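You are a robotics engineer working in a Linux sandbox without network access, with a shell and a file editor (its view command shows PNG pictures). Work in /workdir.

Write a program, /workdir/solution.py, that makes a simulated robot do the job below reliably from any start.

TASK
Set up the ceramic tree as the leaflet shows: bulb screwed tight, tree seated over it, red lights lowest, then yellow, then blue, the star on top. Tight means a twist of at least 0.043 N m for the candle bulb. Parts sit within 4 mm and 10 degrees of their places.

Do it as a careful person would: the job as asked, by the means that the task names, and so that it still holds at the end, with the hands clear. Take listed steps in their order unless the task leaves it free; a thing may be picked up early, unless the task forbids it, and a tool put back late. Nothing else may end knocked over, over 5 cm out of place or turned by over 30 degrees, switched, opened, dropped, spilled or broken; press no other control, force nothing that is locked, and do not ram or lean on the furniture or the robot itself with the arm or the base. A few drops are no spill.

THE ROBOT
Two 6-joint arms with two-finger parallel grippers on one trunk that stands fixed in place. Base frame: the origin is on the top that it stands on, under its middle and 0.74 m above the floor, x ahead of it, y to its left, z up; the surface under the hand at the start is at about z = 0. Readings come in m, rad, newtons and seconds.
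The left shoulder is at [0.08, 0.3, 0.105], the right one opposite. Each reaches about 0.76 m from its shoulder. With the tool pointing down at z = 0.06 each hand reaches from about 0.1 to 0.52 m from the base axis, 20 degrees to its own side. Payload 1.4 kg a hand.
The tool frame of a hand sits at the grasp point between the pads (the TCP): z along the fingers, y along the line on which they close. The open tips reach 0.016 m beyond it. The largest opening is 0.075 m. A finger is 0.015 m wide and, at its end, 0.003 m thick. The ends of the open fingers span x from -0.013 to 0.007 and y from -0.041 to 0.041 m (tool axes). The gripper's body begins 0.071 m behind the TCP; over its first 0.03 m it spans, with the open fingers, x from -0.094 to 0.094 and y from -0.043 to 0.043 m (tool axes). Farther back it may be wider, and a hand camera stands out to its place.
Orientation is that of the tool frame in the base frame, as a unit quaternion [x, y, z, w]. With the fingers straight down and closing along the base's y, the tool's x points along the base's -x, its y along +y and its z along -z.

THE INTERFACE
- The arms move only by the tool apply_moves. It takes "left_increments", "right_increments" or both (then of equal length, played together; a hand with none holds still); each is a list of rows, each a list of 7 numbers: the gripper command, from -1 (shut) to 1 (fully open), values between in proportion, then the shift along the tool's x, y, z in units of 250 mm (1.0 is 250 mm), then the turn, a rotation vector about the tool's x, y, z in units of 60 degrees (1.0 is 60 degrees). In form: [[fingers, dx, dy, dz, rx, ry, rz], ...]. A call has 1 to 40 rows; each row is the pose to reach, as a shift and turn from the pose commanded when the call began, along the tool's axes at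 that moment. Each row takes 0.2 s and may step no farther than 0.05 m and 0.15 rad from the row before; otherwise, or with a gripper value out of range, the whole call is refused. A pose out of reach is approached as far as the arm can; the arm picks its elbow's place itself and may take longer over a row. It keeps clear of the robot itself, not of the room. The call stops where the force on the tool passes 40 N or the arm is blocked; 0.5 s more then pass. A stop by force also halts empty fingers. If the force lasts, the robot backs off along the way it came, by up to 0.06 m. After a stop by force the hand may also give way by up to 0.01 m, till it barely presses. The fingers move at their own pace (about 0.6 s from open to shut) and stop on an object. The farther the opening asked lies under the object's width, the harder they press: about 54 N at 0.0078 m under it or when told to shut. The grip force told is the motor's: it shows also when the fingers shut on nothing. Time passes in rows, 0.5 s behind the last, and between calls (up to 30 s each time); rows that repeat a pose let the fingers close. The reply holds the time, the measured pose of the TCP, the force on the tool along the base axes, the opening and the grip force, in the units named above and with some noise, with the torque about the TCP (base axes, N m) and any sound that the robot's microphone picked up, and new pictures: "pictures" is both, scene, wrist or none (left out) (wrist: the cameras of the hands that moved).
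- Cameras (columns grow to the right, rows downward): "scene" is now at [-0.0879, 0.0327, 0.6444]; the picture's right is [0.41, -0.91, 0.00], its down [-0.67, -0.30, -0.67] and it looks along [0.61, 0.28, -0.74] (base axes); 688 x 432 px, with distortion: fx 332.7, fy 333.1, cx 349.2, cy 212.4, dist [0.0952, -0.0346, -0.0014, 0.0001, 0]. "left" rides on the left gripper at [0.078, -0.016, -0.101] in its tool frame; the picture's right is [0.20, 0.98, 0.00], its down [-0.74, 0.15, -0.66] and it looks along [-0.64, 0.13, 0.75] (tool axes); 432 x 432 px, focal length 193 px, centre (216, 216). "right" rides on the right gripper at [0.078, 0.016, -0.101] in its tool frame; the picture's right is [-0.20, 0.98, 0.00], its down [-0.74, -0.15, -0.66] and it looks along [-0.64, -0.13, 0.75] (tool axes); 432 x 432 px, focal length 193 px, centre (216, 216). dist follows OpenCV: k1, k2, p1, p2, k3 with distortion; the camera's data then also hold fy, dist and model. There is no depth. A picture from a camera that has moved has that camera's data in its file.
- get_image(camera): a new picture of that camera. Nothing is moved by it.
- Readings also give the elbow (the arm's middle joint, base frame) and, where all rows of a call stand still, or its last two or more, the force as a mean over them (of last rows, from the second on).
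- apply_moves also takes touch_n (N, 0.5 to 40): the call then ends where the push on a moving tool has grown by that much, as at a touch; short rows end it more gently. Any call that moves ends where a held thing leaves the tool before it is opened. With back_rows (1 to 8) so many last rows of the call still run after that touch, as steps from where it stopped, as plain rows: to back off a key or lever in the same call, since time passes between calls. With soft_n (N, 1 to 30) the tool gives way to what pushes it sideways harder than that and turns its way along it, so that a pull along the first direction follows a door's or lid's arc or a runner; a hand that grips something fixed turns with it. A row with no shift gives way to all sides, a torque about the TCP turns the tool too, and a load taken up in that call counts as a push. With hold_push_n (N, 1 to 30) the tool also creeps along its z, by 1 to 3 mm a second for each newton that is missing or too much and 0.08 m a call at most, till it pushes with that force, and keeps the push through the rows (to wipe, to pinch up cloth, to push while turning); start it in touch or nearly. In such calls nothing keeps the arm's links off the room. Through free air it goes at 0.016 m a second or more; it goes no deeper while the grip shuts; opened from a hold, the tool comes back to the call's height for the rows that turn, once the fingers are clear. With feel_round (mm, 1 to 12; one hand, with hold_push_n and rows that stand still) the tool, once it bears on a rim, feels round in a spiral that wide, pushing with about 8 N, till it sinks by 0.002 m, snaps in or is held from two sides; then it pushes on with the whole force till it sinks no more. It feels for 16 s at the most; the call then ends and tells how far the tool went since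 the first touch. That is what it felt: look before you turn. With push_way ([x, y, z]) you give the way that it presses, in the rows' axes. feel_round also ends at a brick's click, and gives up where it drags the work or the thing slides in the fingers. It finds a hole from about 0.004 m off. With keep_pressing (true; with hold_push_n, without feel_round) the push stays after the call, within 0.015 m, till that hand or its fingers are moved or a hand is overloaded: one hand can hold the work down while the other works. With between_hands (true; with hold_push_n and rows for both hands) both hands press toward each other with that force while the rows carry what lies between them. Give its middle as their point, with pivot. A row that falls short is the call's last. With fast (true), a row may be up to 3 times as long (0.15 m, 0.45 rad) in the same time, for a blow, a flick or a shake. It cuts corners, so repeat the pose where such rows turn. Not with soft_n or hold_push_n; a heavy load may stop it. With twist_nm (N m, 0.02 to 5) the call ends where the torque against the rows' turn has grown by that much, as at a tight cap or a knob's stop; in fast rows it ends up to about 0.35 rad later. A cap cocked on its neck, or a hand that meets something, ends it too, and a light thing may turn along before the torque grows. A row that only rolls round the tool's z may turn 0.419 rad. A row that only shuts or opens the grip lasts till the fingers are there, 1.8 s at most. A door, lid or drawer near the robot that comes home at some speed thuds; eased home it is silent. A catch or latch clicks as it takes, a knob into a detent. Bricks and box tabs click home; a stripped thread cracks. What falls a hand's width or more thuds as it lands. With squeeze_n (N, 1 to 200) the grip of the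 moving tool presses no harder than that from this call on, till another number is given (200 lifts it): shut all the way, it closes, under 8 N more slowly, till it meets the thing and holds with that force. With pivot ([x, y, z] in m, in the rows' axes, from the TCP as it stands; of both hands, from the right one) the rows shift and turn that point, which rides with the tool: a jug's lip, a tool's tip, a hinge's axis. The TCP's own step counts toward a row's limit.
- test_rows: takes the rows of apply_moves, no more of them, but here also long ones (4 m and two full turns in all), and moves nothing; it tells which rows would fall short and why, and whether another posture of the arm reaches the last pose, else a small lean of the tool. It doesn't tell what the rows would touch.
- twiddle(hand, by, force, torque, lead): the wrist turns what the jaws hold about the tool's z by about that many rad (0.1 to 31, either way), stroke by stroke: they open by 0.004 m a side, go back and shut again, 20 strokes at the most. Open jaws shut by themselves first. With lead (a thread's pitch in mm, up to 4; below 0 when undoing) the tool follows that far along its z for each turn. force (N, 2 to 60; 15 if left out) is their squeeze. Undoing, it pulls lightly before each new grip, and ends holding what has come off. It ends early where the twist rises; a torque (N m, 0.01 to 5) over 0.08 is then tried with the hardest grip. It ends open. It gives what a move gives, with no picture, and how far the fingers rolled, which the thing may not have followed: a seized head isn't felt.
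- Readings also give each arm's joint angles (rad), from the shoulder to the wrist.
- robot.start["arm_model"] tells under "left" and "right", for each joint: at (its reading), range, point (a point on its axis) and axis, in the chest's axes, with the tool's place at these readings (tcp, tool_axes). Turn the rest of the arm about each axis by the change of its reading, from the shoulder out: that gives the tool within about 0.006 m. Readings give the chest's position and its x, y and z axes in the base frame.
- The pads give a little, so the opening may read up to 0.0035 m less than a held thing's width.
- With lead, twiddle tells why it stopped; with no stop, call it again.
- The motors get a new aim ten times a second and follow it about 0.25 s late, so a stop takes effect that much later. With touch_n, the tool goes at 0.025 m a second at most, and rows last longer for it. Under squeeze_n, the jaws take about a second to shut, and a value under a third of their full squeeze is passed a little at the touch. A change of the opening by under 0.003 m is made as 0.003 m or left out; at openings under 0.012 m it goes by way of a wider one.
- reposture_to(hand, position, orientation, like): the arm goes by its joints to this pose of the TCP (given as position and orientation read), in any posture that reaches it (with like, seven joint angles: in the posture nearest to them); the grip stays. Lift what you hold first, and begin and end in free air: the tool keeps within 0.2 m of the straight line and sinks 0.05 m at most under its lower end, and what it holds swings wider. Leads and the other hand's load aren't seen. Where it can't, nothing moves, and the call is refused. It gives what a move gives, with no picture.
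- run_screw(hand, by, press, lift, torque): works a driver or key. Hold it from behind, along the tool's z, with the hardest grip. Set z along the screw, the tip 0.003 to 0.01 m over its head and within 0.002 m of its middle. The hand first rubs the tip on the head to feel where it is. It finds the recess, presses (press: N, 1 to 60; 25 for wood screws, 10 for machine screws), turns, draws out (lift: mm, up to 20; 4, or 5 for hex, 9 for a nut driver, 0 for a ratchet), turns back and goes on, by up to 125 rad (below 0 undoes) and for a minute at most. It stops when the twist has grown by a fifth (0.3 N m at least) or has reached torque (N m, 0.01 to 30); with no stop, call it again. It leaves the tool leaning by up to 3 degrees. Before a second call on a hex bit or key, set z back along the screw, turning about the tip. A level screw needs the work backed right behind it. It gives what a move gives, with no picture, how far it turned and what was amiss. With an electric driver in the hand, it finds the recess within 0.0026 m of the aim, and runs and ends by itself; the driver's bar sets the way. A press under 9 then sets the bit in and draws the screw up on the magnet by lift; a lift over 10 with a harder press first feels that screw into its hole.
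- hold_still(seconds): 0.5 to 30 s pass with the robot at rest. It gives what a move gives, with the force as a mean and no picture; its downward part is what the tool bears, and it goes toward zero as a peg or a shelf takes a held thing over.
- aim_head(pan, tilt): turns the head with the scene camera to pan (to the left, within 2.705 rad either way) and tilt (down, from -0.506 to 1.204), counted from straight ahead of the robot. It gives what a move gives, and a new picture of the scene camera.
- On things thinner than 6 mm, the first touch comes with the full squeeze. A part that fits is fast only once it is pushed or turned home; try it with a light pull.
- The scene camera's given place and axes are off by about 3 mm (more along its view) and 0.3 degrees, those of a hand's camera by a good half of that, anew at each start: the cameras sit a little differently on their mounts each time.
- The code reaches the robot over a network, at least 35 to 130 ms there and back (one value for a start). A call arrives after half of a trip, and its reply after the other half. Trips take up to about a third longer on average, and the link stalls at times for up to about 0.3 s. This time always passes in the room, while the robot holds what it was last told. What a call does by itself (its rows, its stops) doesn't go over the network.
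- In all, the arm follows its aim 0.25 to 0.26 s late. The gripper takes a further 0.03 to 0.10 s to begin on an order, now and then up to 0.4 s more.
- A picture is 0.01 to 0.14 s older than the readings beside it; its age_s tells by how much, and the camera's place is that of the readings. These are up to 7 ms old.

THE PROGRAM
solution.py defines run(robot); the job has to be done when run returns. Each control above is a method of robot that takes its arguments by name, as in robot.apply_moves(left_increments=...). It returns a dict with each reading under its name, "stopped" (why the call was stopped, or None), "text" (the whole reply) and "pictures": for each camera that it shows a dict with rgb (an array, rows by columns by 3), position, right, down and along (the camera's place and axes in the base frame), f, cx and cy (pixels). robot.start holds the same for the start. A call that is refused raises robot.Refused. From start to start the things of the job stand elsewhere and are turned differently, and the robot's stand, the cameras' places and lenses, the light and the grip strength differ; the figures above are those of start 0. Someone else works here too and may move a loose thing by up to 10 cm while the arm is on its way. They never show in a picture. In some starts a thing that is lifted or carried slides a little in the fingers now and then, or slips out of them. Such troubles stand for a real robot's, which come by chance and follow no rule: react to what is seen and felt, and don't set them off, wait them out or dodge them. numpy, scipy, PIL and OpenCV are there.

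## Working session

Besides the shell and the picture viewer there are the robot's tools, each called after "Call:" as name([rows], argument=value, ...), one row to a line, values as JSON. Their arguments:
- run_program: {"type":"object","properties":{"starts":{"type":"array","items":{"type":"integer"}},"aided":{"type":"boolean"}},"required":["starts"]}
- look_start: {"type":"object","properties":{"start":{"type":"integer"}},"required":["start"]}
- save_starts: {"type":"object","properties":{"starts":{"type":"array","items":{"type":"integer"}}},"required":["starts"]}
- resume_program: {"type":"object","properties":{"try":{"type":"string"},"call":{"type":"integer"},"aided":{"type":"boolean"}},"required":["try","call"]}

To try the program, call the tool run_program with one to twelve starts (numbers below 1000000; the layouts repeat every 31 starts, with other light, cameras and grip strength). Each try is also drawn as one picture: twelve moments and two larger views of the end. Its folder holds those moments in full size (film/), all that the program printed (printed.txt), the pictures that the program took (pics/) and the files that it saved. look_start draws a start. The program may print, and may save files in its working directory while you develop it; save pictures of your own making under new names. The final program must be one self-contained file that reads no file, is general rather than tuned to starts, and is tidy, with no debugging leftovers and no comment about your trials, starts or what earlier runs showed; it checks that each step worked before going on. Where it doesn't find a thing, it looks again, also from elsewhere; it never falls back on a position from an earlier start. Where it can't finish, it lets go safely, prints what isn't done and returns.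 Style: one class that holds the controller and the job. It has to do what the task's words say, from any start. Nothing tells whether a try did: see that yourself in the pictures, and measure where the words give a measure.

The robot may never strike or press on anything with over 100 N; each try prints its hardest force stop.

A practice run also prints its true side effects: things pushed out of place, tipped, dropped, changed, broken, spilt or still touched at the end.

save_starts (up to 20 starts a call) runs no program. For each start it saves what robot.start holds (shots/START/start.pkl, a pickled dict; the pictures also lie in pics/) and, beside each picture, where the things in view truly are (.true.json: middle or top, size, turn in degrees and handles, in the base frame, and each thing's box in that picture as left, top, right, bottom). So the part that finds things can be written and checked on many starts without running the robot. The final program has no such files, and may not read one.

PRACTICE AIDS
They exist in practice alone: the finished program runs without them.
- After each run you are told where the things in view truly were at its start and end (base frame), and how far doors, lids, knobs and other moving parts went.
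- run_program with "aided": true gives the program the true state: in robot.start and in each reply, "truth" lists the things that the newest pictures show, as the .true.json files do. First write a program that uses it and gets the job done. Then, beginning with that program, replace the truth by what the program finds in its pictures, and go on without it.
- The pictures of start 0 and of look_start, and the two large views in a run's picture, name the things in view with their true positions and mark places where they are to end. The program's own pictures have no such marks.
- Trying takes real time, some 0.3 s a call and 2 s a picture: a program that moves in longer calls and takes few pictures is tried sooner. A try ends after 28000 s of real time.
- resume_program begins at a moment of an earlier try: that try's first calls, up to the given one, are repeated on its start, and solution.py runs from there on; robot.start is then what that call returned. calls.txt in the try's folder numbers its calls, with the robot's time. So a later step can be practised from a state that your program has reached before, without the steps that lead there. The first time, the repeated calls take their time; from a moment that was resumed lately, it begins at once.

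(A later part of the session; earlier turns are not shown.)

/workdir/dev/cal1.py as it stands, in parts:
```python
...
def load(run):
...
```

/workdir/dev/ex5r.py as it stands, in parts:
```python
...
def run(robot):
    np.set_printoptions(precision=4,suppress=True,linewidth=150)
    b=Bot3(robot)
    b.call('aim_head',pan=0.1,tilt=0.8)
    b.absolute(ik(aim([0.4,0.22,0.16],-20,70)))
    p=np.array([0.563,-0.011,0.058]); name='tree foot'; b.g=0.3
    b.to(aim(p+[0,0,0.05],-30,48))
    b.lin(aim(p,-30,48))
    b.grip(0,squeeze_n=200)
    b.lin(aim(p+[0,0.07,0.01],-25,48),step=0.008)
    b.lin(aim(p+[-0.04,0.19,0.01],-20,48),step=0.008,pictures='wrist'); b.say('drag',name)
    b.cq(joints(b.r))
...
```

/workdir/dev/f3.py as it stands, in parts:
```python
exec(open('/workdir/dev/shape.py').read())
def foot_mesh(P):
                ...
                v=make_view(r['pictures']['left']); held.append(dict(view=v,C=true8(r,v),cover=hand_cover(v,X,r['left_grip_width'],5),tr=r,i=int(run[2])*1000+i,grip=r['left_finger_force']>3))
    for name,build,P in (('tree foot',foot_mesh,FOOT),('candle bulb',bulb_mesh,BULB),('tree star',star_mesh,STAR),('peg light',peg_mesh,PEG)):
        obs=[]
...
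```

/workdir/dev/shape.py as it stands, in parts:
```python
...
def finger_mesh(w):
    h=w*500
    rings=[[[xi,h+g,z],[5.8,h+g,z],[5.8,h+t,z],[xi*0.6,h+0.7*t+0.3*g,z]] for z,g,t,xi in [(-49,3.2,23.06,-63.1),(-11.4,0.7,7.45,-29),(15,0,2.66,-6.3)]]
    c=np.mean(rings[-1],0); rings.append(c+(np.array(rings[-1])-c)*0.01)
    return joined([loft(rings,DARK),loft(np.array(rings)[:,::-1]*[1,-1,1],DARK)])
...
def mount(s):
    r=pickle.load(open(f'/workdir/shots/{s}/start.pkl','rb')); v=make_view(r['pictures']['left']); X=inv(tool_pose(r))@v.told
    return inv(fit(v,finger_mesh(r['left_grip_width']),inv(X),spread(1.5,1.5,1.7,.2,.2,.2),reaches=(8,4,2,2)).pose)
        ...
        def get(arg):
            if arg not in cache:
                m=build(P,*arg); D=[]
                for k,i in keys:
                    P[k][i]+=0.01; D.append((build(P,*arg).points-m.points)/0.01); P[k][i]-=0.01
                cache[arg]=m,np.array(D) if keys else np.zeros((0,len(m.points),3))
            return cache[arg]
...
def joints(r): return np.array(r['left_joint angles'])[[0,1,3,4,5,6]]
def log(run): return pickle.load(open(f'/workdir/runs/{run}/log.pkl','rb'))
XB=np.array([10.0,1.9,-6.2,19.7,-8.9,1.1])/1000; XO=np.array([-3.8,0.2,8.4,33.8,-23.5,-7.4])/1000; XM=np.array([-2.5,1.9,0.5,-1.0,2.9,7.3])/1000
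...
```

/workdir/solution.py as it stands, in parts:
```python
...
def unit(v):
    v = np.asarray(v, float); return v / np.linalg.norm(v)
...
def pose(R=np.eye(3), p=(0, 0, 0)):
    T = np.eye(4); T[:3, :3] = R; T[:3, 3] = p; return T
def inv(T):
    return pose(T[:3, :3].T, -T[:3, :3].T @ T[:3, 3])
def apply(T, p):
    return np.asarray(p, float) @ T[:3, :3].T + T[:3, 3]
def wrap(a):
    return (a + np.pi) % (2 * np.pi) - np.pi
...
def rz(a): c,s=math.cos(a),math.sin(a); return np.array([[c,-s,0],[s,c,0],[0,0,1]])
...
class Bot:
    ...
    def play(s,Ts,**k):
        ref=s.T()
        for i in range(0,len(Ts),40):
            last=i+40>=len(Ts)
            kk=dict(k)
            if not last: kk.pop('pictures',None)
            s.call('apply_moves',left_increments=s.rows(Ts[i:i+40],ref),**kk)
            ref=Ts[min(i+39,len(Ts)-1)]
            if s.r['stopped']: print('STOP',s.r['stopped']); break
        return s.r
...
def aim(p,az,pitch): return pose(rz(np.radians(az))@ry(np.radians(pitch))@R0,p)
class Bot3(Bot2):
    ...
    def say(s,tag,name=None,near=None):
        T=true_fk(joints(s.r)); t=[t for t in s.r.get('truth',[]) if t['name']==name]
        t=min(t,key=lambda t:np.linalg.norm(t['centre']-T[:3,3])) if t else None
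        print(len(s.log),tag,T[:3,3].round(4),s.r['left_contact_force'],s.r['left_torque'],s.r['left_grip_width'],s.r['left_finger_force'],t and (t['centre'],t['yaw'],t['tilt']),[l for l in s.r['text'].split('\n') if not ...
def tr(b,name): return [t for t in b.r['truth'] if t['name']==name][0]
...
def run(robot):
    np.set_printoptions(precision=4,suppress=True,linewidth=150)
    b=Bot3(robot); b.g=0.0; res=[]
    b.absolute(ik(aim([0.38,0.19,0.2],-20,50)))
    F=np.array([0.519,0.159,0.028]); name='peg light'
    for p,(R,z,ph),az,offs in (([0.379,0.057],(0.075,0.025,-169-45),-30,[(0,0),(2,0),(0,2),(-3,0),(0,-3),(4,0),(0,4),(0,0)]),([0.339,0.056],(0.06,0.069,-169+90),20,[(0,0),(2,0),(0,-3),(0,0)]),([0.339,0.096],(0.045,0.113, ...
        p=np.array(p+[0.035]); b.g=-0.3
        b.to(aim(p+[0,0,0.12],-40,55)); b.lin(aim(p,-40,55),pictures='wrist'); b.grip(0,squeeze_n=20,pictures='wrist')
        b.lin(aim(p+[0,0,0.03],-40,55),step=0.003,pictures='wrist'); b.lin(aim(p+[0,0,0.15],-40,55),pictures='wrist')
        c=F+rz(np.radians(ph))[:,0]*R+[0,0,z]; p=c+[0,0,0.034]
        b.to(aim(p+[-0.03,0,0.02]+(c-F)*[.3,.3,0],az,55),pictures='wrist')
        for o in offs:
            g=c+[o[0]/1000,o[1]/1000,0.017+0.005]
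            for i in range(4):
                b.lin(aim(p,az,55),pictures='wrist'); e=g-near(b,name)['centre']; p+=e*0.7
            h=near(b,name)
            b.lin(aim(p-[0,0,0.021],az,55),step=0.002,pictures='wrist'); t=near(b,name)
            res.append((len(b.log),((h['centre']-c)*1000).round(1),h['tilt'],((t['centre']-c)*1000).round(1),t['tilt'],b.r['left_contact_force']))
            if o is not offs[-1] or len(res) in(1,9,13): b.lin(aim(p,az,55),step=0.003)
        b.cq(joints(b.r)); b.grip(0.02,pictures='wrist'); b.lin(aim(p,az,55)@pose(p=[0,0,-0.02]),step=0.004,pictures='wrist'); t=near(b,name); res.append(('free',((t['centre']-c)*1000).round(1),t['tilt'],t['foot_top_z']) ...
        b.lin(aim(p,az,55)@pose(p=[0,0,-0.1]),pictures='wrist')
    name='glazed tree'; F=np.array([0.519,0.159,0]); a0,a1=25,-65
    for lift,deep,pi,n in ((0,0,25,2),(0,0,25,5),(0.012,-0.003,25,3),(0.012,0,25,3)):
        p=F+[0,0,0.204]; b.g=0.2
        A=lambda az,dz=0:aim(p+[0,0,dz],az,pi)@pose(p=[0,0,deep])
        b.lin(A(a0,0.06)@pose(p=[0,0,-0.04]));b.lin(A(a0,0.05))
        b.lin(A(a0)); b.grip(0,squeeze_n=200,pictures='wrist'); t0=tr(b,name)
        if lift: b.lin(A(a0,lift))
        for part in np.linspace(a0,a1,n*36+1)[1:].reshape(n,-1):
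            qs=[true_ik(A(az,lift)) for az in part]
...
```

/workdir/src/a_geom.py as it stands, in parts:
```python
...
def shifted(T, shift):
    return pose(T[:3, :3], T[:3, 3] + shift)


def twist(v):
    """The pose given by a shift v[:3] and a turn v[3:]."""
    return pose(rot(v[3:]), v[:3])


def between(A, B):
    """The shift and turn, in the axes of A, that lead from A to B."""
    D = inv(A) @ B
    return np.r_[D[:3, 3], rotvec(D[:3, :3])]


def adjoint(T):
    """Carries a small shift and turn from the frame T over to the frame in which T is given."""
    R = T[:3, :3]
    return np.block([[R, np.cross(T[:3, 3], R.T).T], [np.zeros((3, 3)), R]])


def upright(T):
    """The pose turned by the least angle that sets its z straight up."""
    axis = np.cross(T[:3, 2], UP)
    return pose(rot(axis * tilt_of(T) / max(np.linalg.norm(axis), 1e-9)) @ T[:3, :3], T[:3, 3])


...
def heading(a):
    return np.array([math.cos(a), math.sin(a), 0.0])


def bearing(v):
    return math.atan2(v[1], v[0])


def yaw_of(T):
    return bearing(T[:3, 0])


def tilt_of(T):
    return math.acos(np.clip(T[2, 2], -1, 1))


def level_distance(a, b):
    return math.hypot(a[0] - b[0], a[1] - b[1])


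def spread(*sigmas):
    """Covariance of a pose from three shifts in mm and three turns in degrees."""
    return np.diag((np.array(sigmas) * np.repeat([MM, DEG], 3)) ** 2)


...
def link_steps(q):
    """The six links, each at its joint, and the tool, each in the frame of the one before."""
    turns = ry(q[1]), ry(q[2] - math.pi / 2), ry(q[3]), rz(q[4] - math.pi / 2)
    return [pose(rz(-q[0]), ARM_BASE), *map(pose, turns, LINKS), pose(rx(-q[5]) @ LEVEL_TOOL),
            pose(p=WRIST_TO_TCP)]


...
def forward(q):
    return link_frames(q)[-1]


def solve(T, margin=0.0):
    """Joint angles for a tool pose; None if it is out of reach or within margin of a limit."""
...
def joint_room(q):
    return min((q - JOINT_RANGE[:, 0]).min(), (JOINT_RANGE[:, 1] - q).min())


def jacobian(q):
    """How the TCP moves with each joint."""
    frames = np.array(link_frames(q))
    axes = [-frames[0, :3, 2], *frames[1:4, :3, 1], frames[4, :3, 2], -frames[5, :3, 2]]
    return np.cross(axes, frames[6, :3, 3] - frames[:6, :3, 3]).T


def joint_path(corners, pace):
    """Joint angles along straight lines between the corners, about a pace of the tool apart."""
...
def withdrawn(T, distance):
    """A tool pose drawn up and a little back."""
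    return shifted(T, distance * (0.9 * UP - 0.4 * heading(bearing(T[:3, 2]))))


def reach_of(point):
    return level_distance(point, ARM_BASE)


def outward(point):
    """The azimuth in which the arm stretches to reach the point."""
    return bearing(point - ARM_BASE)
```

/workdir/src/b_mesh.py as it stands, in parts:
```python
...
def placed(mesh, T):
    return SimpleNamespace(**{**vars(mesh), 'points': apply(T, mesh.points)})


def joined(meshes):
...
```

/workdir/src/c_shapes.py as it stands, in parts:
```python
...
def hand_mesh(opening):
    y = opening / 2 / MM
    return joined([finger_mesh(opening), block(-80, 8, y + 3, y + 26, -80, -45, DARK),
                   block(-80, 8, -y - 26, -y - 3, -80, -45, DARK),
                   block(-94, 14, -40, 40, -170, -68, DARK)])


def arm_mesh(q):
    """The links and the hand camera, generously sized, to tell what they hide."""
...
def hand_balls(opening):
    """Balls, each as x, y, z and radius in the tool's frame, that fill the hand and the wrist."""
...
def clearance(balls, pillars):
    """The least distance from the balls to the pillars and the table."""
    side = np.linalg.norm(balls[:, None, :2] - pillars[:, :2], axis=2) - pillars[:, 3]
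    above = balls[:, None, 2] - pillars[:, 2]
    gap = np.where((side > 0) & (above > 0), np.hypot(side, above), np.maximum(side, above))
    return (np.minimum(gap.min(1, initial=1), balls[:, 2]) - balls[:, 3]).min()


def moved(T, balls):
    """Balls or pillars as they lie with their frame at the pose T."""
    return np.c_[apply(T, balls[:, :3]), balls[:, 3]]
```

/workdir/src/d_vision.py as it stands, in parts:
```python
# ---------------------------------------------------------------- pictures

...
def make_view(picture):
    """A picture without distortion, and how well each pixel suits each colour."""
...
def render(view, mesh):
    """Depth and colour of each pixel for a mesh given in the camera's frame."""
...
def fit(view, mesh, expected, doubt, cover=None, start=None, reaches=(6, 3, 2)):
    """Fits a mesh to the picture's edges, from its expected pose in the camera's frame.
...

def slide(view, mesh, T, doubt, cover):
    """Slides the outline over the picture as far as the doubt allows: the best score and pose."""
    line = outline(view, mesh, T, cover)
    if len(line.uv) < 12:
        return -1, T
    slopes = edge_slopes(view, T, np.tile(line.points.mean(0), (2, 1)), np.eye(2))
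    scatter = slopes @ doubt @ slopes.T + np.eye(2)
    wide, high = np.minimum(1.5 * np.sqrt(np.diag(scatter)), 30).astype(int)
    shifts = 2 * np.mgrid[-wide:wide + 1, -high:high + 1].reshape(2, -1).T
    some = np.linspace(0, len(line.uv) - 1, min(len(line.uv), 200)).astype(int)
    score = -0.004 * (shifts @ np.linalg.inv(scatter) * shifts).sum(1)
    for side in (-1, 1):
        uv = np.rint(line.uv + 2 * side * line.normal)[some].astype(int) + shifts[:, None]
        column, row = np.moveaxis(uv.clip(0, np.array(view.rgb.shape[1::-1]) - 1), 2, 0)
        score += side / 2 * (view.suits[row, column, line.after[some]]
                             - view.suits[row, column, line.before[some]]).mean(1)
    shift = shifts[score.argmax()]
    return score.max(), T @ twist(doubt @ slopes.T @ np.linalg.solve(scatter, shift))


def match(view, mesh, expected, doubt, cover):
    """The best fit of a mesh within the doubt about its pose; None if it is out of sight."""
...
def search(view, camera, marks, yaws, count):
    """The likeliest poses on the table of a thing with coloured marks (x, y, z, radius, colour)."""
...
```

```bash
cd /workdir; cat > src/e_belief.py <<'E'
# ---------------------------------------------------------------- the job

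PARTS = {WHITE: ['bulb'], ORANGE: ['star'],
         **{colour: [f'{word} light {i}' for i in (1, 2, 3, 4)]
            for colour, word in ((RED, 'red'), (YELLOW, 'yellow'), (BLUE, 'blue'))}}
HOLES = {name: pose(p=np.array([*hole, 4 if colour == WHITE else 6]) * MM)
         for colour, names in PARTS.items() for name, hole in zip(names, BOARD_HOLES[colour])}
KIND = {'board': 'board', 'foot': 'foot', 'tree': 'tree',
        **{name: colour for colour, names in PARTS.items() for name in names}}
MARKS = {'board': [(x, y, 27, 6, colour) for colour in CUPS for x, y in BOARD_HOLES[colour]]
         + [(80, -30, 32, 11, WHITE), (80, 35, 42, 10, ORANGE)],
         'foot': [(0, 0, 20, 60, WHITE)] * 2 + [(0, 0, 48, 10, DARK)],
         'tree': [(0, 0, z, r, GREEN) for z, r in ((20, 55), (70, 42), (115, 28), (170, 12))]}
LEAST_SHARE = {'board': 0.48, 'foot': 0.55, 'tree': 0.42, WHITE: 0.35, ORANGE: 0.5,
               **dict.fromkeys(CUPS, 0.5)}

# The chain of frames from the table to the hand's camera, and how far each may be off.
ARM = {'base': spread(6, 6, 6, 1.2, 1.2, 0.7), 0: spread(0.5, 0.5, 0.5, 0.5, 0.5, 0.7),
       1: spread(1, 1, 1, 0.3, 0.7, 0.3), 2: spread(1, 1, 1, 0.3, 0.7, 0.3),
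       3: spread(1, 1, 1, 0.3, 2.5, 0.3), 4: spread(0.7, 0.7, 0.7, 0.3, 0.3, 2),
       5: spread(0.7, 0.7, 0.7, 0.5, 0.5, 2), 'play': spread(0.8, 0.8, 0.8, 0.25, 0.25, 0.25),
       'tool': spread(0, 0, 0, 0, 0, 0), 'left': spread(1.5, 1.5, 1.7, 0.2, 0.2, 0.2)}
SLOT = {name: slice(6 * i, 6 * i + 6) for i, name in enumerate([*ARM, 'scene', *KIND])}
ON_TABLE = spread(10, 10, 0.3, 0.2, 0.2, 6)
PUSHED = spread(40, 40, 0, 0, 0, 12)
IN_HOLE = spread(0.3, 0.3, 0.5, 2, 2, 2)
SLID = spread(4, 1, 4, 4, 12, 4)

PARKED = solve(aim((0.3, 0.3, 0.2), 0, 60 * DEG))
TABLE_LEFT = 0.28
TREE_WEIGHT = 4.5


class TreeJob:
    """The controller of the left arm and the job that it does."""

    def __init__(self, robot):
        self.robot = robot
        self.read(robot.start)
        self.command = self.q
        self.bias = self.free_bias = np.zeros(6)
        self.load = np.zeros(3)
        self.opening = FULL_OPENING
        self.parent = {**dict(zip(ARM, [None, *ARM])), 'scene': None}
        self.local = {name: np.eye(4) for name in SLOT}
        self.doubt = np.zeros((6 * len(SLOT), 6 * len(SLOT)))
        for name, doubt in {**ARM, 'scene': spread(3, 3, 5, 0.3, 0.3, 0.3)}.items():
            self.loosen(name, doubt)
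        self.head = np.eye(4)
        self.seats = {}

    # ------------------------------------------------------------ where things are

    def read(self, reply):
        """Takes in a reply, refining its rounded joint angles by the TCP's position."""
        q = np.delete(reply['left_joint angles'], 2)
        J, miss = jacobian(q), reply['left_position'] - forward(q)[:3, 3]
        self.q = q + J.T @ np.linalg.solve(J @ J.T + 0.05 * np.eye(3), miss)
        self.reply = reply

    def call(self, control, **arguments):
        self.read(getattr(self.robot, control)(**arguments))

    def chain(self, name, q=None):
        """The pose of each frame on the way from the table to the named one."""
        steps = {'scene': self.head}
        names = [name]
        while self.parent[names[0]] is not None:
            names.insert(0, self.parent[names[0]])
        if names[0] == 'base':
            steps = dict(zip([*range(6), 'tool'], link_steps(self.q if q is None else q)))
        moves = [steps[n] @ self.local[n] if n in steps else self.local[n] for n in names]
        return dict(zip(names, itertools.accumulate(moves, np.matmul)))

    def place(self, name, q=None):
        return self.chain(name, q)[name]

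    def spot(self, name):
        return self.place(name)[:3, 3]

    def things(self):
        return [name for name in KIND if name in self.parent]

    def riders(self, host):
        return [name for name in self.things() if self.parent[name] == host]

    def slopes(self, name, reference):
        """How the errors of all frames show in the pose of one frame as seen from another."""
        slopes, back = np.zeros((6, len(self.doubt))), inv(self.place(name))
        for end, sign in ((name, 1), (reference, -1)):
            for link, T in ({} if end is None else self.chain(end)).items():
                slopes[:, SLOT[link]] += sign * adjoint(back @ T)
        return slopes

    def loosen(self, name, doubt):
        self.doubt[SLOT[name], SLOT[name]] += doubt

    def in_grip(self, name, doubt):
        """A doubt given about the TCP in the tool's axes, as a doubt of the gripped thing."""
        carry = adjoint(inv(self.place(name)) @ self.place('tool'))
        return carry @ doubt @ carry.T

    def assume(self, name, host, T, doubt):
        """Takes a thing to be at a pose on its host, whatever was known of it."""
        self.parent[name], self.local[name] = host, T
        self.doubt[SLOT[name]] = self.doubt[:, SLOT[name]] = 0
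        self.loosen(name, doubt)

    def attach(self, name, host):
        """From now on the thing moves with this host."""
        change = np.eye(len(self.doubt))
        change[SLOT[name]] = self.slopes(name, host)
        self.doubt = change @ self.doubt @ change.T
        T = self.place(name)
        self.parent[name], self.local[name] = host, T if host is None else inv(self.place(host)) @ T

    def renew_play(self, share):
        """The play in the arm's joints takes a new value as they move."""
        kept = 1 - share
        self.local['play'] = twist(between(np.eye(4), self.local['play']) * kept)
        self.doubt[SLOT['play']] *= kept
        self.doubt[:, SLOT['play']] *= kept
        self.loosen('play', ARM['play'] * (1 - kept ** 2))

    def picture(self, camera):
        self.call('get_image', camera=camera)
        view = make_view(self.reply['pictures'][camera])
        view.camera = camera
        if camera == 'scene':
            self.head = view.told
        self.renew_play(0.04)
        return view

    def mesh(self, names, frame):
        back = inv(self.place(frame))
        return joined([placed(MESHES[KIND[name]], back @ self.place(name)) for name in names])

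    def cover(self, view, hidden):
        """The depth in the picture of the robot and of all things but the given ones."""
        back = inv(self.place(view.camera))
        tool = back @ self.place('tool')
        meshes = [placed(hand_mesh(self.reply['left_grip_width']), tool)]
        if view.camera == 'scene':
            meshes.append(placed(arm_mesh(self.q), tool @ inv(forward(self.q))))
        meshes += [self.mesh([name], view.camera) for name in self.things() if name not in hidden]
        return cv2.erode(render(view, joined(meshes))[0], np.ones((5, 5))) + 4 * MM

    def sight(self, view, name, slack=0):
        """Fits a thing, with the parts on it, to a picture; slack adds to the doubt about it."""
        own = [name] + [part for part in self.riders(name) if part in HOLES]
        expected = inv(self.place(view.camera)) @ self.place(name)
        slopes = self.slopes(name, view.camera)
        doubt = slopes @ self.doubt @ slopes.T + slack + fit_error(view, expected)
        found = match(view, self.mesh(own, name), expected, doubt, self.cover(view, own))
        if found:
            found.name, found.slack, found.slopes, found.prior = name, slack, slopes, doubt
            found.change = between(expected, found.pose)
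            found.good = found.share > LEAST_SHARE[KIND[name]] and found.surprise < 6
        return found

    def believe(self, found):
        """The Kalman filter's update with a fit."""
        self.loosen(found.name, found.slack)
        gain = self.doubt @ found.slopes.T @ np.linalg.inv(found.prior)
        for name, slot in SLOT.items():
            self.local[name] = self.local[name] @ twist(gain[slot] @ found.change)
        self.doubt -= gain @ (found.prior - found.doubt) @ gain.T
        self.doubt = (self.doubt + self.doubt.T) / 2

    def see(self, view, name):
        """Looks for a thing where it should be, then around there; True if it is found."""
        found = self.sight(view, name)
        if not (found and found.good):
            if self.parent[name] is None:
                found = self.sight(view, name, PUSHED)
            elif self.parent[name] == 'tool':
                found = self.sight(view, name, self.in_grip(name, SLID))
        if found and found.good:
            self.believe(found)
        return bool(found and found.good)

    def look(self, *names):
        """Takes a picture with the hand's camera, in which these things have to show."""
        view = self.picture('left')
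        for name in names:
            if not self.see(view, name):
                raise RuntimeError(f'the {name} is not seen where it should be')
        return view

    def find_camera(self):
        """Learns how the hand's camera sits from the open fingers in its picture."""
        view = self.picture('left')
        fingers = finger_mesh(self.reply['left_grip_width'])
        tool = inv(view.told) @ forward(self.q)
        found = fit(view, fingers, tool, ARM['left'], reaches=(8, 4, 2, 2))
        carry = adjoint(found.pose)
        self.assume('left', 'tool', inv(found.pose),
                    carry @ (found.doubt + spread(0.3, 0.2, 0.4, 0, 0, 0)) @ carry.T)

    def seek(self, view, name):
        """Searches the whole picture for a thing on the table; True if it is found."""
        yaws = np.arange(0, 360, 4) * DEG if name == 'board' else [0]
        doubt = ON_TABLE + spread(0, 0, 0, 0, 0, 0 if name == 'board' else 40)
        before = self.parent.copy(), self.local.copy(), self.doubt.copy()
        if name not in self.parent and name == 'board':
            for part, hole in HOLES.items():
                self.assume(part, 'board', hole, IN_HOLE)
        fits = []
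        for T in search(view, self.place(view.camera), MARKS[name], yaws, 3):
            self.assume(name, None, T, doubt)
            found = self.sight(view, name)
            if found and found.good:
                fits.append((found, T))
        if fits:
            found, self.local[name] = max(fits, key=lambda pair: pair[0].share)
            self.believe(found)
        else:
            self.parent, self.local, self.doubt = before
        return bool(fits)

    def survey(self):
        """Finds the board, the foot and the tree with the head's camera."""
        wanted = [name for name in MARKS if self.parent.get(name) is None]
        for pan, tilt in ((0.1, 0.8), (-0.15, 0.7), (0.3, 0.9)):
            self.call('aim_head', pan=pan, tilt=tilt)
            view = self.picture('scene')
            wanted = [name for name in wanted
                      if not (name in self.parent and self.see(view, name) or self.seek(view, name))]
            if not wanted:
                return
        raise RuntimeError(f'the {wanted[0]} is not found')

E
cat > src/f_motion.py <<'E'
    # ------------------------------------------------------------ moving the arm

    def joints_for(self, T, margin=0.0):
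        """The readings at which the tool truly has this pose; None if it is out of reach."""
        q = self.q
        for _ in range(3):
            q = solve(T @ inv(self.place('tool', q)) @ forward(q), -0.05)
            if q is None:
                return None
        return q if joint_room(q) >= margin else None

    def drive(self, commands, **options):
        """Sends joint commands to the arm as rows."""
        commands = joint_path([self.command, *np.clip(commands, *JOINT_RANGE.T)], 0.03)
        commands += commands[-1:]
        for first in range(0, len(commands), 40):
            start, batch = forward(self.command), commands[first:first + 40]
            rows = [np.r_[2 * self.opening / FULL_OPENING - 1,
                          between(start, forward(q)) / ROW_UNITS].tolist() for q in batch]
            self.call('apply_moves', left_increments=rows, **options)
            self.command = batch[-1]
            if self.reply['stopped']:
                self.command, self.bias = self.q, np.zeros(6)
                raise RuntimeError(f"the arm stopped: {self.reply['stopped']}")

    def follow(self, path, free=True):
        """Leads the joints along a path, commanding beyond it by what friction and load take.

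        In free air, what is still missing at the end is added to the commands that follow.
        """
        ways = np.diff([self.q, *path], axis=0)
        self.renew_play(1 - math.exp(-np.abs(ways).sum() / 0.8))
        self.drive([q + self.bias + np.clip(way / 8e-4, -1, 1) * JOINT_STICKING
                    + self.load @ jacobian(q) / JOINT_STIFFNESS for q, way in zip(path, ways)])
        if free:
            self.bias = (self.bias + path[-1] - self.q).clip(-0.12, 0.12)

    def glide(self, T, pace=0.01, free=True):
        """Moves the tool along a straight line."""
        here = self.place('tool')
        change = between(here, T)
        count = 1 + int(max(np.linalg.norm(change[:3]), 0.15 * np.linalg.norm(change[3:])) / pace)
        path = [self.joints_for(here @ twist(change * (i + 1) / count)) for i in range(count)]
        if path[-1] is None:
            raise RuntimeError('a pose is out of reach')
        self.follow([q for q in path if q is not None], free)

    def miss(self, T):
        return np.linalg.norm(self.spot('tool') - T[:3, 3])

    def settle(self, T, tolerance):
        for _ in range(5):
            self.glide(T)
            if self.miss(T) < tolerance:
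                return

    def pillars(self, ignored=()):
        names = [n for n in self.things() if n not in ignored and self.parent[n] != 'tool']
        return np.vstack([moved(self.place(n), np.array(PILLARS[KIND[n]]) * MM) for n in names])

    def balls(self):
        """Balls that fill the hand and the part in it."""
        held = [moved(self.local[name], np.array([(0, 0, 3, 3), (0, 0, 16, 7)]) * MM)
                for name in self.riders('tool')]
        return np.vstack([hand_balls(max(self.reply['left_grip_width'], self.opening)), *held])

    def travel(self, goal):
        """Moves to the joint angles by the shortest of some raised paths that keeps clear."""
        if goal is None:
            raise RuntimeError('a pose is out of reach')
        balls, pillars = self.balls(), self.pillars()
        lifts = [np.array([0, -shoulder, elbow, 0, 0, 0]) for shoulder, elbow
                 in ((0, 0), (0.1, 0), (0.25, 0.25), (0.3, 0.1), (0.55, 0.35), (0.65, 0.15))]
        best = -1, None
        for one, two in sorted(itertools.product(lifts, lifts), key=lambda v: -v[0][1] - v[1][1]):
            corners = np.clip([self.q, self.q + one, goal + two, goal], *JOINT_RANGE.T)
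            path = joint_path(corners, 0.025)
            tools = [self.place('tool', q) for q in [self.q, *path]]
            gaps = np.array([clearance(moved(T, balls), pillars) for T in tools])
            points = np.array(tools)[:, :3, 3]
            wanted = np.minimum(*(gaps[i] + 0.2 * np.linalg.norm(points - points[i], axis=1)
                                  for i in (0, -1))).clip(None, 0.025)
            best = max(best, ((gaps - wanted).min(), path), key=lambda pair: pair[0])
            if best[0] > -2 * MM:
                break
        self.follow(best[1])

    def rate(self, T, balls, pillars, hover=0.05):
        """How well the hand gets to a pose, as a clearance in mm; below 0 it doesn't."""
        rating = 8
        for U in (T, withdrawn(T, hover)):
            q = self.joints_for(U)
            if q is None:
                return -99
            rating = min(rating, clearance(moved(U, balls), pillars) / MM + 1,
                         (joint_room(q) - 0.06) * 60)
        return rating

    def choose(self, point, pitches, opening, ignored, turns=range(-75, 76, 5)):
        """The best way for the hand to stand at a point: its rating and the tool's pose."""
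        balls, pillars = hand_balls(opening), self.pillars(ignored)
        options = []
        for pitch, turn in itertools.product(pitches, turns):
            T = aim(point, outward(point) + turn * DEG, pitch * DEG)
            rating = self.rate(T, balls, pillars)
            options.append((rating - 0.02 * abs(turn) - 0.1 * abs(pitch - pitches[0]), rating, T))
        return max(options, key=lambda option: option[0])[1:]

    def span(self, point, pitch, opening, ignored):
        """The lowest and highest azimuth between which the hand can swing about a point."""
        balls, pillars = hand_balls(opening), self.pillars(ignored)

        def free(azimuth):
            return self.rate(aim(point, azimuth, pitch), balls, pillars, 0.035) > 2

        return [[outward(point), *itertools.takewhile(
            free, outward(point) + side * np.arange(0, 61, 5) * DEG)][-1] for side in (-1, 1)]

    def close_in(self, name, grasp, opening, distances=(0.05, 0.02, 0)):
        """Brings the open hand to a grasp, which moves with the thing as the pictures show it."""
        self.opening = opening
        start = self.spot(name)
        grasp = inv(self.place(name)) @ grasp
        self.travel(self.joints_for(withdrawn(self.place(name) @ grasp, distances[0])))
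        for distance in distances:
            tolerance = 0.8 * MM + distance / 12
            for _ in range(3):
                self.settle(withdrawn(self.place(name) @ grasp, distance), tolerance)
                self.look(name)
                if level_distance(self.spot(name), start) > 0.025:
                    raise RuntimeError(f'the {name} has moved')
                if self.miss(withdrawn(self.place(name) @ grasp, distance)) < 2 * tolerance:
                    break

    def shut(self, name, width, squeeze):
        """Shuts the fingers and checks that they stop at the thing's width."""
        self.opening, self.free_bias = 0, self.bias
        self.drive([self.command] * 3, squeeze_n=squeeze)
        self.check_grip(name, width)

    def check_grip(self, name, width):
        if abs(self.reply['left_grip_width'] - width) > 3.5 * MM:
            raise RuntimeError(f'the {name} is not in the grip')

    def let_go(self, opening):
        """Takes all push out of the arm, then opens the fingers."""
        self.load, self.bias = np.zeros(3), self.free_bias
        self.follow([self.q], free=False)
        self.opening = opening
        self.drive([self.command] * 3)

    def back_off(self, distance=0.05):
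        for part in (1, 0.7, 0.4):
            T = withdrawn(self.place('tool'), distance * part)
            if self.joints_for(T) is not None:
                return self.glide(T, 0.006)

    def drag(self, name, route):
        """Slides the gripped thing over the table along a route."""
        grip = self.place('tool')
        offset, turn = grip[:3, 3] - self.spot(name), -outward(grip[:3, 3])
        for goal in route:
            for _ in range(10):
                way = (goal - self.spot(name)) * [1, 1, 0]
                if np.linalg.norm(way) < 7 * MM:
                    break
                before = self.spot('tool')
                point = before + unit(way) * min(np.linalg.norm(way), 0.04)
                point[2] = offset[2]
                self.load = 1.5 * unit(way) + UP
                self.glide(pose(rz(turn + outward(point)) @ grip[:3, :3], point), 0.005)
                shift = (self.spot('tool') - before) * [1, 1, 0]
                self.local[name] = shifted(self.local[name], shift)
                self.loosen(name, spread(4, 4, 0.3, 0.5, 0.5, 6))
                self.look(name)
        self.let_go(self.reply['left_grip_width'] + 0.02)
        self.back_off()
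        self.stand(name)

    def stand(self, name):
        """Looks at a thing that has been let go and stands on the table."""
        T = self.place(name)
        self.assume(name, None, pose(rz(yaw_of(T)), T[:3, 3] * [1, 1, 0]), ON_TABLE)
        self.look(name)

E
cat > src/g_job.py <<'E'
    # ------------------------------------------------------------ the steps

    def room(self, points, name):
        """How far the foot or the tree would stay from all else, standing at these points."""
        pillars = self.pillars([name, *self.riders(name)])
        gaps = np.linalg.norm(points[..., None, :2] - pillars[:, :2], axis=-1) - pillars[:, 3]
        radius = 0.068 if name == 'foot' else 0.08
        return np.minimum(gaps.min(-1), TABLE_LEFT + 0.02 - points[..., 1]) - radius

    def fetch_foot(self):
        """Slides the foot by its socket to where the hand can work all round it."""
        start = self.spot('foot')
        spots = start + np.mgrid[-20:6, -10:31, :1].reshape(3, -1).T * 0.01
        spots = spots[self.room(spots, 'foot') > 0.02]
        costs = [abs(reach_of(p) - 0.47) + 0.1 * level_distance(p, start) for p in spots]
        least = min(self.room(start, 'foot') - 2 * MM, 0.008)
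        routes = ([(start + goal) / 2 + bend * np.cross(unit(goal - start + 1e-9), UP), goal]
                  for goal in spots[np.argsort(costs)] for bend in (0, 0.02, -0.02, 0.04, 0.06))
        route = next((route for route in routes if self.room(
            np.linspace([start, route[0]], route, 10), 'foot').min() > least), None)
        if route and reach_of(route[-1]) < reach_of(start) - 0.015:
            rating, grasp = self.choose(start + 0.058 * UP, (48, 42, 36, 30), 0.045, ['foot'])
            if rating < 0:
                raise RuntimeError('the hand cannot get at the foot')
            self.close_in('foot', grasp, 0.045)
            self.shut('foot', 0.021, 200)
            self.drag('foot', route)
        if reach_of(self.spot('foot')) > 0.56:
            raise RuntimeError('the foot is still too far away')

    def fetch_tree(self):
        """Slides the tree by one of its upper cups to where its neck is within reach."""
        for _ in range(4):
            start = self.spot('tree')
            if reach_of(start) < 0.695:
                return
            options = []
            balls, pillars = hand_balls(0.032), self.pillars(['tree'])
            for cup, turn, pitch, slant in itertools.product(
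                    CUPS[BLUE], (-20, -10, 0, 10, 20), (20, 14, 8, 2, -4), (0, -25, 25, -50)):
                out = self.place('tree')[:3, :3] @ unit(cup[:3, 3] * [1, 1, 0])
                azimuth = outward(start) + turn * DEG
                askew = abs(wrap(bearing(-out) - azimuth))
                grasp = aim(start + 0.046 * out + 0.105 * UP - 0.007 * heading(azimuth), azimuth,
                            pitch * DEG)
                if askew > 50 * DEG or self.rate(grasp, balls, pillars) < 0:
                    continue
                back = -heading(outward(start) + slant * DEG)
                for shift in np.arange(0.02, 0.2, 0.02)[:, None] * back:
                    rating = self.rate(shifted(grasp, shift), balls, pillars)
                    if rating < 3 or self.room(start + shift, 'tree') < 0.005:
                        break
                    options.append((max(reach_of(start + shift), 0.68) / MM + 20 * askew - pitch / 2
                                    + 0.2 * abs(turn + slant), grasp, start + shift))
                    if reach_of(start + shift) < 0.68:
                        break
            if not options:
                break
            _, grasp, goal = min(options, key=lambda option: option[0])
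            self.close_in('tree', grasp, 0.032)
            self.shut('tree', 0.015, 200)
            self.drag('tree', [goal])
        raise RuntimeError('the tree is still too far away')

    def pick(self, name, grasp, opening, width, squeeze):
        """Draws a part out of the board."""
        self.close_in('board', grasp, opening)
        self.shut(name, width, squeeze)
        self.loosen(name, spread(0.3, 0.3, 0.3, 2, 2, 2))
        self.look('board', name)
        self.attach(name, 'tool')
        self.loosen(name, self.in_grip(name, spread(0.3, 0.2, 0.3, 1, 1, 1)))
        self.glide(shifted(self.place('tool'), 0.02 * UP), 0.003)
        self.glide(shifted(self.place('tool'), 0.04 * UP))
        self.check_grip(name, width)
        self.look('board', name)

    def holding(self, name, like, point):
        """The tool's pose, much like the given one, that holds a thing upright at a point."""
        T = upright(like @ self.local[name])
        return pose(T[:3, :3], point) @ inv(self.local[name])

    def insert(self, name, host, seat, depth, like):
        """Lowers the held part into a hole of its host, until its tip is near the seat."""
        def goal(height):
            return self.holding(name, like, (self.place(host) @ seat)[:3, 3] + height * UP)

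        def offset():
            return self.spot(name) - (self.place(host) @ seat)[:3, 3]

        def look():
            self.loosen(name, self.in_grip(name, spread(0.1, 0.05, 0.1, 0.2, 0.3, 0.2)))
            self.look(host, name)

        self.travel(self.joints_for(goal(depth + 0.022)))
        for height, tolerance in ((22, 4), (9, 1.5), (3, 0.8)):
            for _ in range(3):
                self.settle(goal(depth + height * MM), 0.6 * tolerance * MM)
                look()
                if np.linalg.norm(offset()[:2]) < tolerance * MM:
                    break
        along = heading(bearing(like[:3, 2]))
        for nudge in (0, 2, -2, 4, -4):
            if nudge:
                self.settle(shifted(goal(depth + 3 * MM), nudge * MM * along), 0.6 * MM)
            self.free_bias = self.bias
            self.glide(shifted(goal(-2 * MM), nudge * MM * along), 2 * MM, free=False)
            look()
            if offset()[2] < depth - 7 * MM and np.linalg.norm(offset()[:2]) < 6 * MM:
                return
            self.glide(shifted(self.place('tool'), (depth + 5 * MM - offset()[2]) * UP), 3 * MM)
        raise RuntimeError(f'the {name} does not go in')

    def plan_screwing(self):
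        """The pitch at which the hand swings farthest about the bulb, and that swing's ends."""
        point = self.spot('foot') + 0.076 * UP
        return max(((pitch, *self.span(point, pitch * DEG, 0.036, ['foot', 'bulb']))
                    for pitch in (58, 54, 50, 46)),
                   key=lambda plan: (plan[2] - plan[1]) / DEG + 3 * plan[0])

    def set_bulb(self):
        """Takes the bulb from the board and sets it into the socket."""
        pitch, _, high = self.plan_screwing()
        if self.parent['bulb'] == 'board':
            _, grasp = self.choose(self.spot('bulb') + 0.032 * UP, [pitch], 0.038, ['bulb'])
            self.pick('bulb', grasp, 0.038, 0.021, 15)
        mouth = shifted(BULB_SEAT, 0.003 * UP)
        self.insert('bulb', 'foot', mouth, 0.0114, aim(UP, high - 15 * DEG, pitch * DEG))
        self.assume('bulb', 'foot', shifted(BULB_SEAT, BULB_THREAD * UP), IN_HOLE)

    def screw_bulb(self):
        """Swings the hand round the bulb, stroke by stroke, until the light grip slips on it."""
        pitch, low, high = self.plan_screwing()

        def grasp(azimuth, push=0.0):
            return aim(self.spot('bulb') + (0.032 - push) * UP, azimuth, pitch * DEG)

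        twists = []
        for _ in range(30):
            if self.opening:
                self.settle(grasp(high), MM)
                self.loosen('bulb', spread(0, 0, 1, 0, 0, 0))
                self.look('foot', 'bulb')
                down = self.local['bulb'][2, 3] < BULB_SEAT[2, 3] + 2 * MM
                if down and len(twists) > 1 and min(twists[-2:]) > 0.09:
                    return self.back_off(0.06)
                self.settle(grasp(high), MM)
                self.shut('bulb', 0.021, 10)
            felt = []
            for azimuth in np.linspace(bearing(self.place('tool')[:3, 2]), low, 5)[1:]:
                self.glide(grasp(azimuth, 2 * MM), free=False)
                felt.append(self.reply['left_torque'][2])
            twists.append(np.mean(felt))
            self.let_go(0.036)
            self.loosen('foot', spread(1, 1, 0, 0, 0, 2))
        raise RuntimeError('the bulb does not get tight')

    def seat_tree(self):
        """Lifts the tree by its neck and lowers it over the bulb, square with the foot."""
        self.fetch_tree()
        start, end = self.spot('tree'), self.spot('foot')
        turn = wrap(yaw_of(self.place('foot')) - yaw_of(self.place('tree')), 90 * DEG)
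        balls, pillars = hand_balls(0.045), self.pillars(['tree'])
        options = []
        for pitch, side in itertools.product((20, 15, 10), range(-30, 31, 5)):
            azimuth = outward(start) + side * DEG
            poses = [aim(start + (end - start) * part + (0.174 + height) * UP,
                         azimuth + turn * part, pitch * DEG)
                     for part, height in ((0, 0), (0.3, 0.11), (1, 0.11))]
            rating = min(self.rate(T, balls, pillars, 0.02) for T in poses)
            options.append((rating + 0.2 * pitch - 0.05 * abs(side), poses[0]))
        grasp = max(options, key=lambda option: option[0])[1]
        self.close_in('tree', grasp, 0.045)
        self.shut('tree', 0.022, 200)
        self.attach('tree', 'tool')
        self.load = TREE_WEIGHT * UP

        def goal(part, height):
            tree, foot = self.place('tree'), self.place('foot')
            yaw = yaw_of(foot) - turn * (1 - part)
            yaw = yaw_of(tree) + wrap(yaw - yaw_of(tree), 90 * DEG)
            point = start + (foot[:3, 3] - start) * part + height * UP
            return pose(rz(yaw), point) @ inv(self.local['tree'])

        def look():
            self.check_grip('tree', 0.022)
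            self.loosen('tree', self.in_grip('tree', spread(0.5, 0.2, 0.5, 0.5, 2, 0.5)))
            self.look('tree')
            view = self.picture('scene')
            self.see(view, 'foot')
            self.see(view, 'tree')

        self.loosen('play', spread(2, 1, 2, 0.5, 0.5, 0.5))
        for part, height in ((0, 0.02), (0.1, 0.06), (0.3, 0.11), (0.65, 0.11), (1, 0.11),
                             (1, 0.105), (1, 0.07), (1, 0.05), (1, 0.045)):
            self.settle(goal(part, height), (1 if part == 1 else 4) * MM)
            look()
        self.glide(goal(1, 0.022), 3 * MM, free=False)
        self.load = np.zeros(3)
        self.glide(goal(1, 0.022), 3 * MM, free=False)
        look()
        self.let_go(0.05)
        self.attach('tree', 'foot')
        self.loosen('tree', spread(2, 2, 3, 1, 1, 2))
        self.back_off()
        self.look('tree')
        self.travel(PARKED)
        view = self.picture('scene')
        self.see(view, 'foot')
        self.see(view, 'tree')

    def work(self):
        self.find_camera()
        self.survey()
        for step in (self.fetch_foot, self.fetch_tree, self.set_bulb, self.screw_bulb,
                     self.seat_tree):
            step()


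def run(robot):
    TreeJob(robot).work()
E
python3 - <<'E'
s=open('/workdir/src/d_vision.py').read()
s=s.replace('''def slide(view''','''def fit_error(view, T):
    """Covariance of what a fit at the pose T may be off beyond its edges' scatter."""
    ray = T[:3, :3].T @ T[:3, 3]
    error = spread(0, 0, 0, 0.2, 0.2, 0.2)
    error[:3, :3] = np.eye(3) * (ray @ ray) * (0.2 / view.f) ** 2 + np.outer(ray, ray) * 0.007 ** 2
    return error


def slide(view''')
open('/workdir/src/d_vision.py','w').write(s)
E
cat > dev/wrap.py <<'E'


# ================= development wrapper =================
import pickle, traceback, base64, zlib, time
TRUE_NAME={'foot':'tree foot','tree':'glazed tree','bulb':'candle bulb','star':'tree star','board':'peg light board'}
class Dev(TreeJob):
    def __init__(s,robot):
        s._log=[]; s._n=0; s._lines=[]; s._snaps={}; s._pics=0; s._sights=[]; s._brief=[]
        super().__init__(robot)
    def note(s,*a,brief=False):
        line='%d '%s._n+' '.join(str(x) for x in a); s._lines.append(line)
        if brief: s._brief.append(line)
    def state(s): return pickle.dumps({k:v for k,v in vars(s).items() if k[0]!='_' and k not in('robot','reply')})
    def call(s,control,**k):
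        s._n+=1
        super().call(control,**k)
        r={a:b for a,b in s.reply.items() if not a.startswith(('right','chest')) and a not in('pictures','text')}
        extra=[l for l in s.reply['text'].split('\n') if l and not l.startswith(('left','right','chest','head','time','truth'))]
        if extra and control!='get_image' and control!='aim_head': s.note('TEXT',extra,brief=True)
        r['pictures']={c:{**p,'rgb':cv2.imencode('.jpg',np.ascontiguousarray(p['rgb'][...,::-1]),[cv2.IMWRITE_JPEG_QUALITY,96,cv2.IMWRITE_JPEG_SAMPLING_FACTOR,cv2.IMWRITE_JPEG_SAMPLING_FACTOR_444])[1]} for c,p in s.reply.get('pictures',{}).items()}
        s._pics+=len(r['pictures'])
        r['q']=s.q
        if r['pictures']:
            d=pickle.loads(s.state()); d['doubt']=d['doubt'].astype(np.float32); r['state']=zlib.compress(pickle.dumps(d),1)
        s._log.append((control,{a:b for a,b in k.items() if a!='left_increments'},r))
    def follow(s,path,free=True):
        q0=s.q; super().follow(path,free); s._log[-1][2].update(goal=path[-1],command=s.command,free=free)
        s.note('  move',len(path),'dq',np.round((path[-1]-q0)*1000).astype(int),'err',np.round((path[-1]-s.q)*1000,1),np.round((forward(path[-1])-forward(s.q))[:3,3]*1000,1),'bias',np.round(s.bias*1000).astype(int),'' if free else s.reply['left_torque'])
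    def true(s,name):
        T=s.place(name); m=MESHES[KIND[name]].points; c=apply(T,[0,0,{'tree':0.0935,'foot':0.027,'board':0.008,'bulb':0.025,'star':0.029}.get(name,0.0165)])
        ts=[t for t in s.reply.get('truth',[]) if t['name']==TRUE_NAME.get(name,'peg light')]
        if not ts: return None
        t=min(ts,key=lambda t:np.linalg.norm(t['centre']-c))
        return np.round((c-t['centre'])*1000,1),round(wrap(yaw_of(T)/DEG-t['yaw'],90)),round(tilt_of(T)/DEG,1),t['tilt']
    def sight(s,view,name,slack=0):
        f=super().sight(view,name,slack)
        if not f: s.note(' sight',view.camera,name,'none')
        elif not f.good: s.note(' sight',view.camera,name,'BAD sh %.2f n %d sur %.1f'%(f.share,f.count,f.surprise),'slack'*bool(np.any(slack)),np.round(f.change/np.repeat([MM,DEG],3),1))
        return f
    def believe(s,f):
        super().believe(f)
        if hasattr(f,'share'): s.note(' saw',f.name,'sh %.2f n %d sur %.1f'%(f.share,f.count,f.surprise),'SLACK'*bool(np.any(f.slack)),np.round(f.change/np.repeat([MM,DEG],3),1),'at',np.round(s.spot(f.name)*1000,1),'err',*(s.true(f.name) or ()))
def traced(name):
    def f(s,*a,**k):
        if name in STEPS: s._snaps[s._n]=s.state()
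        s.note('>',name,*[x for x in a if isinstance(x,(str,int))],'t=%.0f'%s.reply['time'])
        try: return getattr(TreeJob,name)(s,*a,**k)
        except RuntimeError as e:
            if not hasattr(e,'told'): e.told=1; s.note('SETBACK',name,e,brief=True)
            raise
    setattr(Dev,name,f)
STEPS=[n for n in 'fetch_foot fetch_tree set_bulb screw_bulb seat_tree set_light turn_tree set_star recover inspect'.split() if hasattr(TreeJob,n)]
for _n in STEPS+[n for n in 'survey close_in shut let_go drag pick insert travel'.split() if hasattr(TreeJob,n)]: traced(_n)
def run(robot):
    np.set_printoptions(precision=2,suppress=True,linewidth=200)
    s=Dev(robot); t0=time.process_time()
    try:
        if STATE: vars(s).update(pickle.loads(zlib.decompress(base64.b64decode(STATE)))); s._n=FIRST; s.read(robot.start)
        exec(SCRIPT)
    except Exception: s.note(traceback.format_exc()[-700:],brief=True)
    pickle.dump(dict(log=s._log,snaps=s._snaps,first=FIRST),open('log.pkl','wb')); open('trace.txt','w').write('\n'.join(s._lines)+'\n')
    print('\n'.join(l[:300 if i<len(s._brief)-1 else 800] for i,l in enumerate(s._brief))[-1200:]); print('calls',s._n,'pics',s._pics,'cpu %.0f'%(time.process_time()-t0))
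E
cat > build.py <<'E'
#!/usr/bin/env python3
# build.py final | build.py dev [script] [run call]
import sys,glob,pickle,zlib,base64
parts=[open(f).read() for f in sorted(glob.glob('/workdir/src/*.py'))]
src=''
for p in parts:
    p=p.strip('\n')
    src+=('' if not src else '\n\n' if p.startswith('    ') else '\n\n\n')+p
src+='\n'
open('/workdir/my/final.py','w').write(src)
if sys.argv[1]=='dev':
    script=sys.argv[2] if len(sys.argv)>2 else 's.work()'
    state,first='',0
    if len(sys.argv)>3:
        first=int(sys.argv[4]); state=base64.b64encode(zlib.compress(pickle.load(open(f'/workdir/runs/{sys.argv[3]}/log.pkl','rb'))['snaps'][first])).decode()
    src+=open('/workdir/dev/wrap.py').read()+f'SCRIPT={script!r}\nFIRST={first}\nSTATE={state!r}\n'
if sys.argv[1]!='lib': open('/workdir/solution.py','w').write(src)
E
chmod +x build.py
cat > dev/all.py <<'E'
import sys,pickle,json,os,glob,time,zlib,subprocess
exec(open('/workdir/dev/shape.py').read())
subprocess.run(['/workdir/build.py','lib'])
exec(compile(open('/workdir/my/final.py').read(),'/workdir/my/final.py','exec'))
def shot(s):
    r=pickle.load(open(f'/workdir/shots/{s}/start.pkl','rb')); t=json.load(open(f'/workdir/shots/{s}/pics/000_scene.true.json'))
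    r['truth']=[v for v in t.values() if isinstance(v,list) and v and isinstance(v[0],dict)][0]; return r
_logs={}
def runlog(run):
    if run not in _logs: _logs[run]=pickle.load(open(glob.glob(f'/workdir/runs/{run}')[0]+'/log.pkl','rb'))
    return _logs[run]
def reply(run,n):
    L=runlog(run); r=dict(L['log'][n-1-L['first']][2])
    r['pictures']={c:{**p,'rgb':cv2.imdecode(p['rgb'],1)[...,::-1].copy()} for c,p in r['pictures'].items()}; return r
def moment(run,n):
    """job and view as they were when picture n came"""
    r=reply(run,n); j=TreeJob(SimpleNamespace(start=r)); vars(j).update(pickle.loads(zlib.decompress(r['state']))); j.doubt=j.doubt.astype(float)
    j.robot=SimpleNamespace(get_image=lambda camera:r)
    return j,j.picture(list(r['pictures'])[0])
E
./build.py dev; python3 -c "import ast;ast.parse(open('/workdir/solution.py').read())"; python3 -c "
import sys; sys.path.insert(0,'/workdir'); import solution; print(solution.PARKED)"
```

```text
[-0.         -0.3920834   1.87555166  1.13452562  1.57079633 -0.        ]
```

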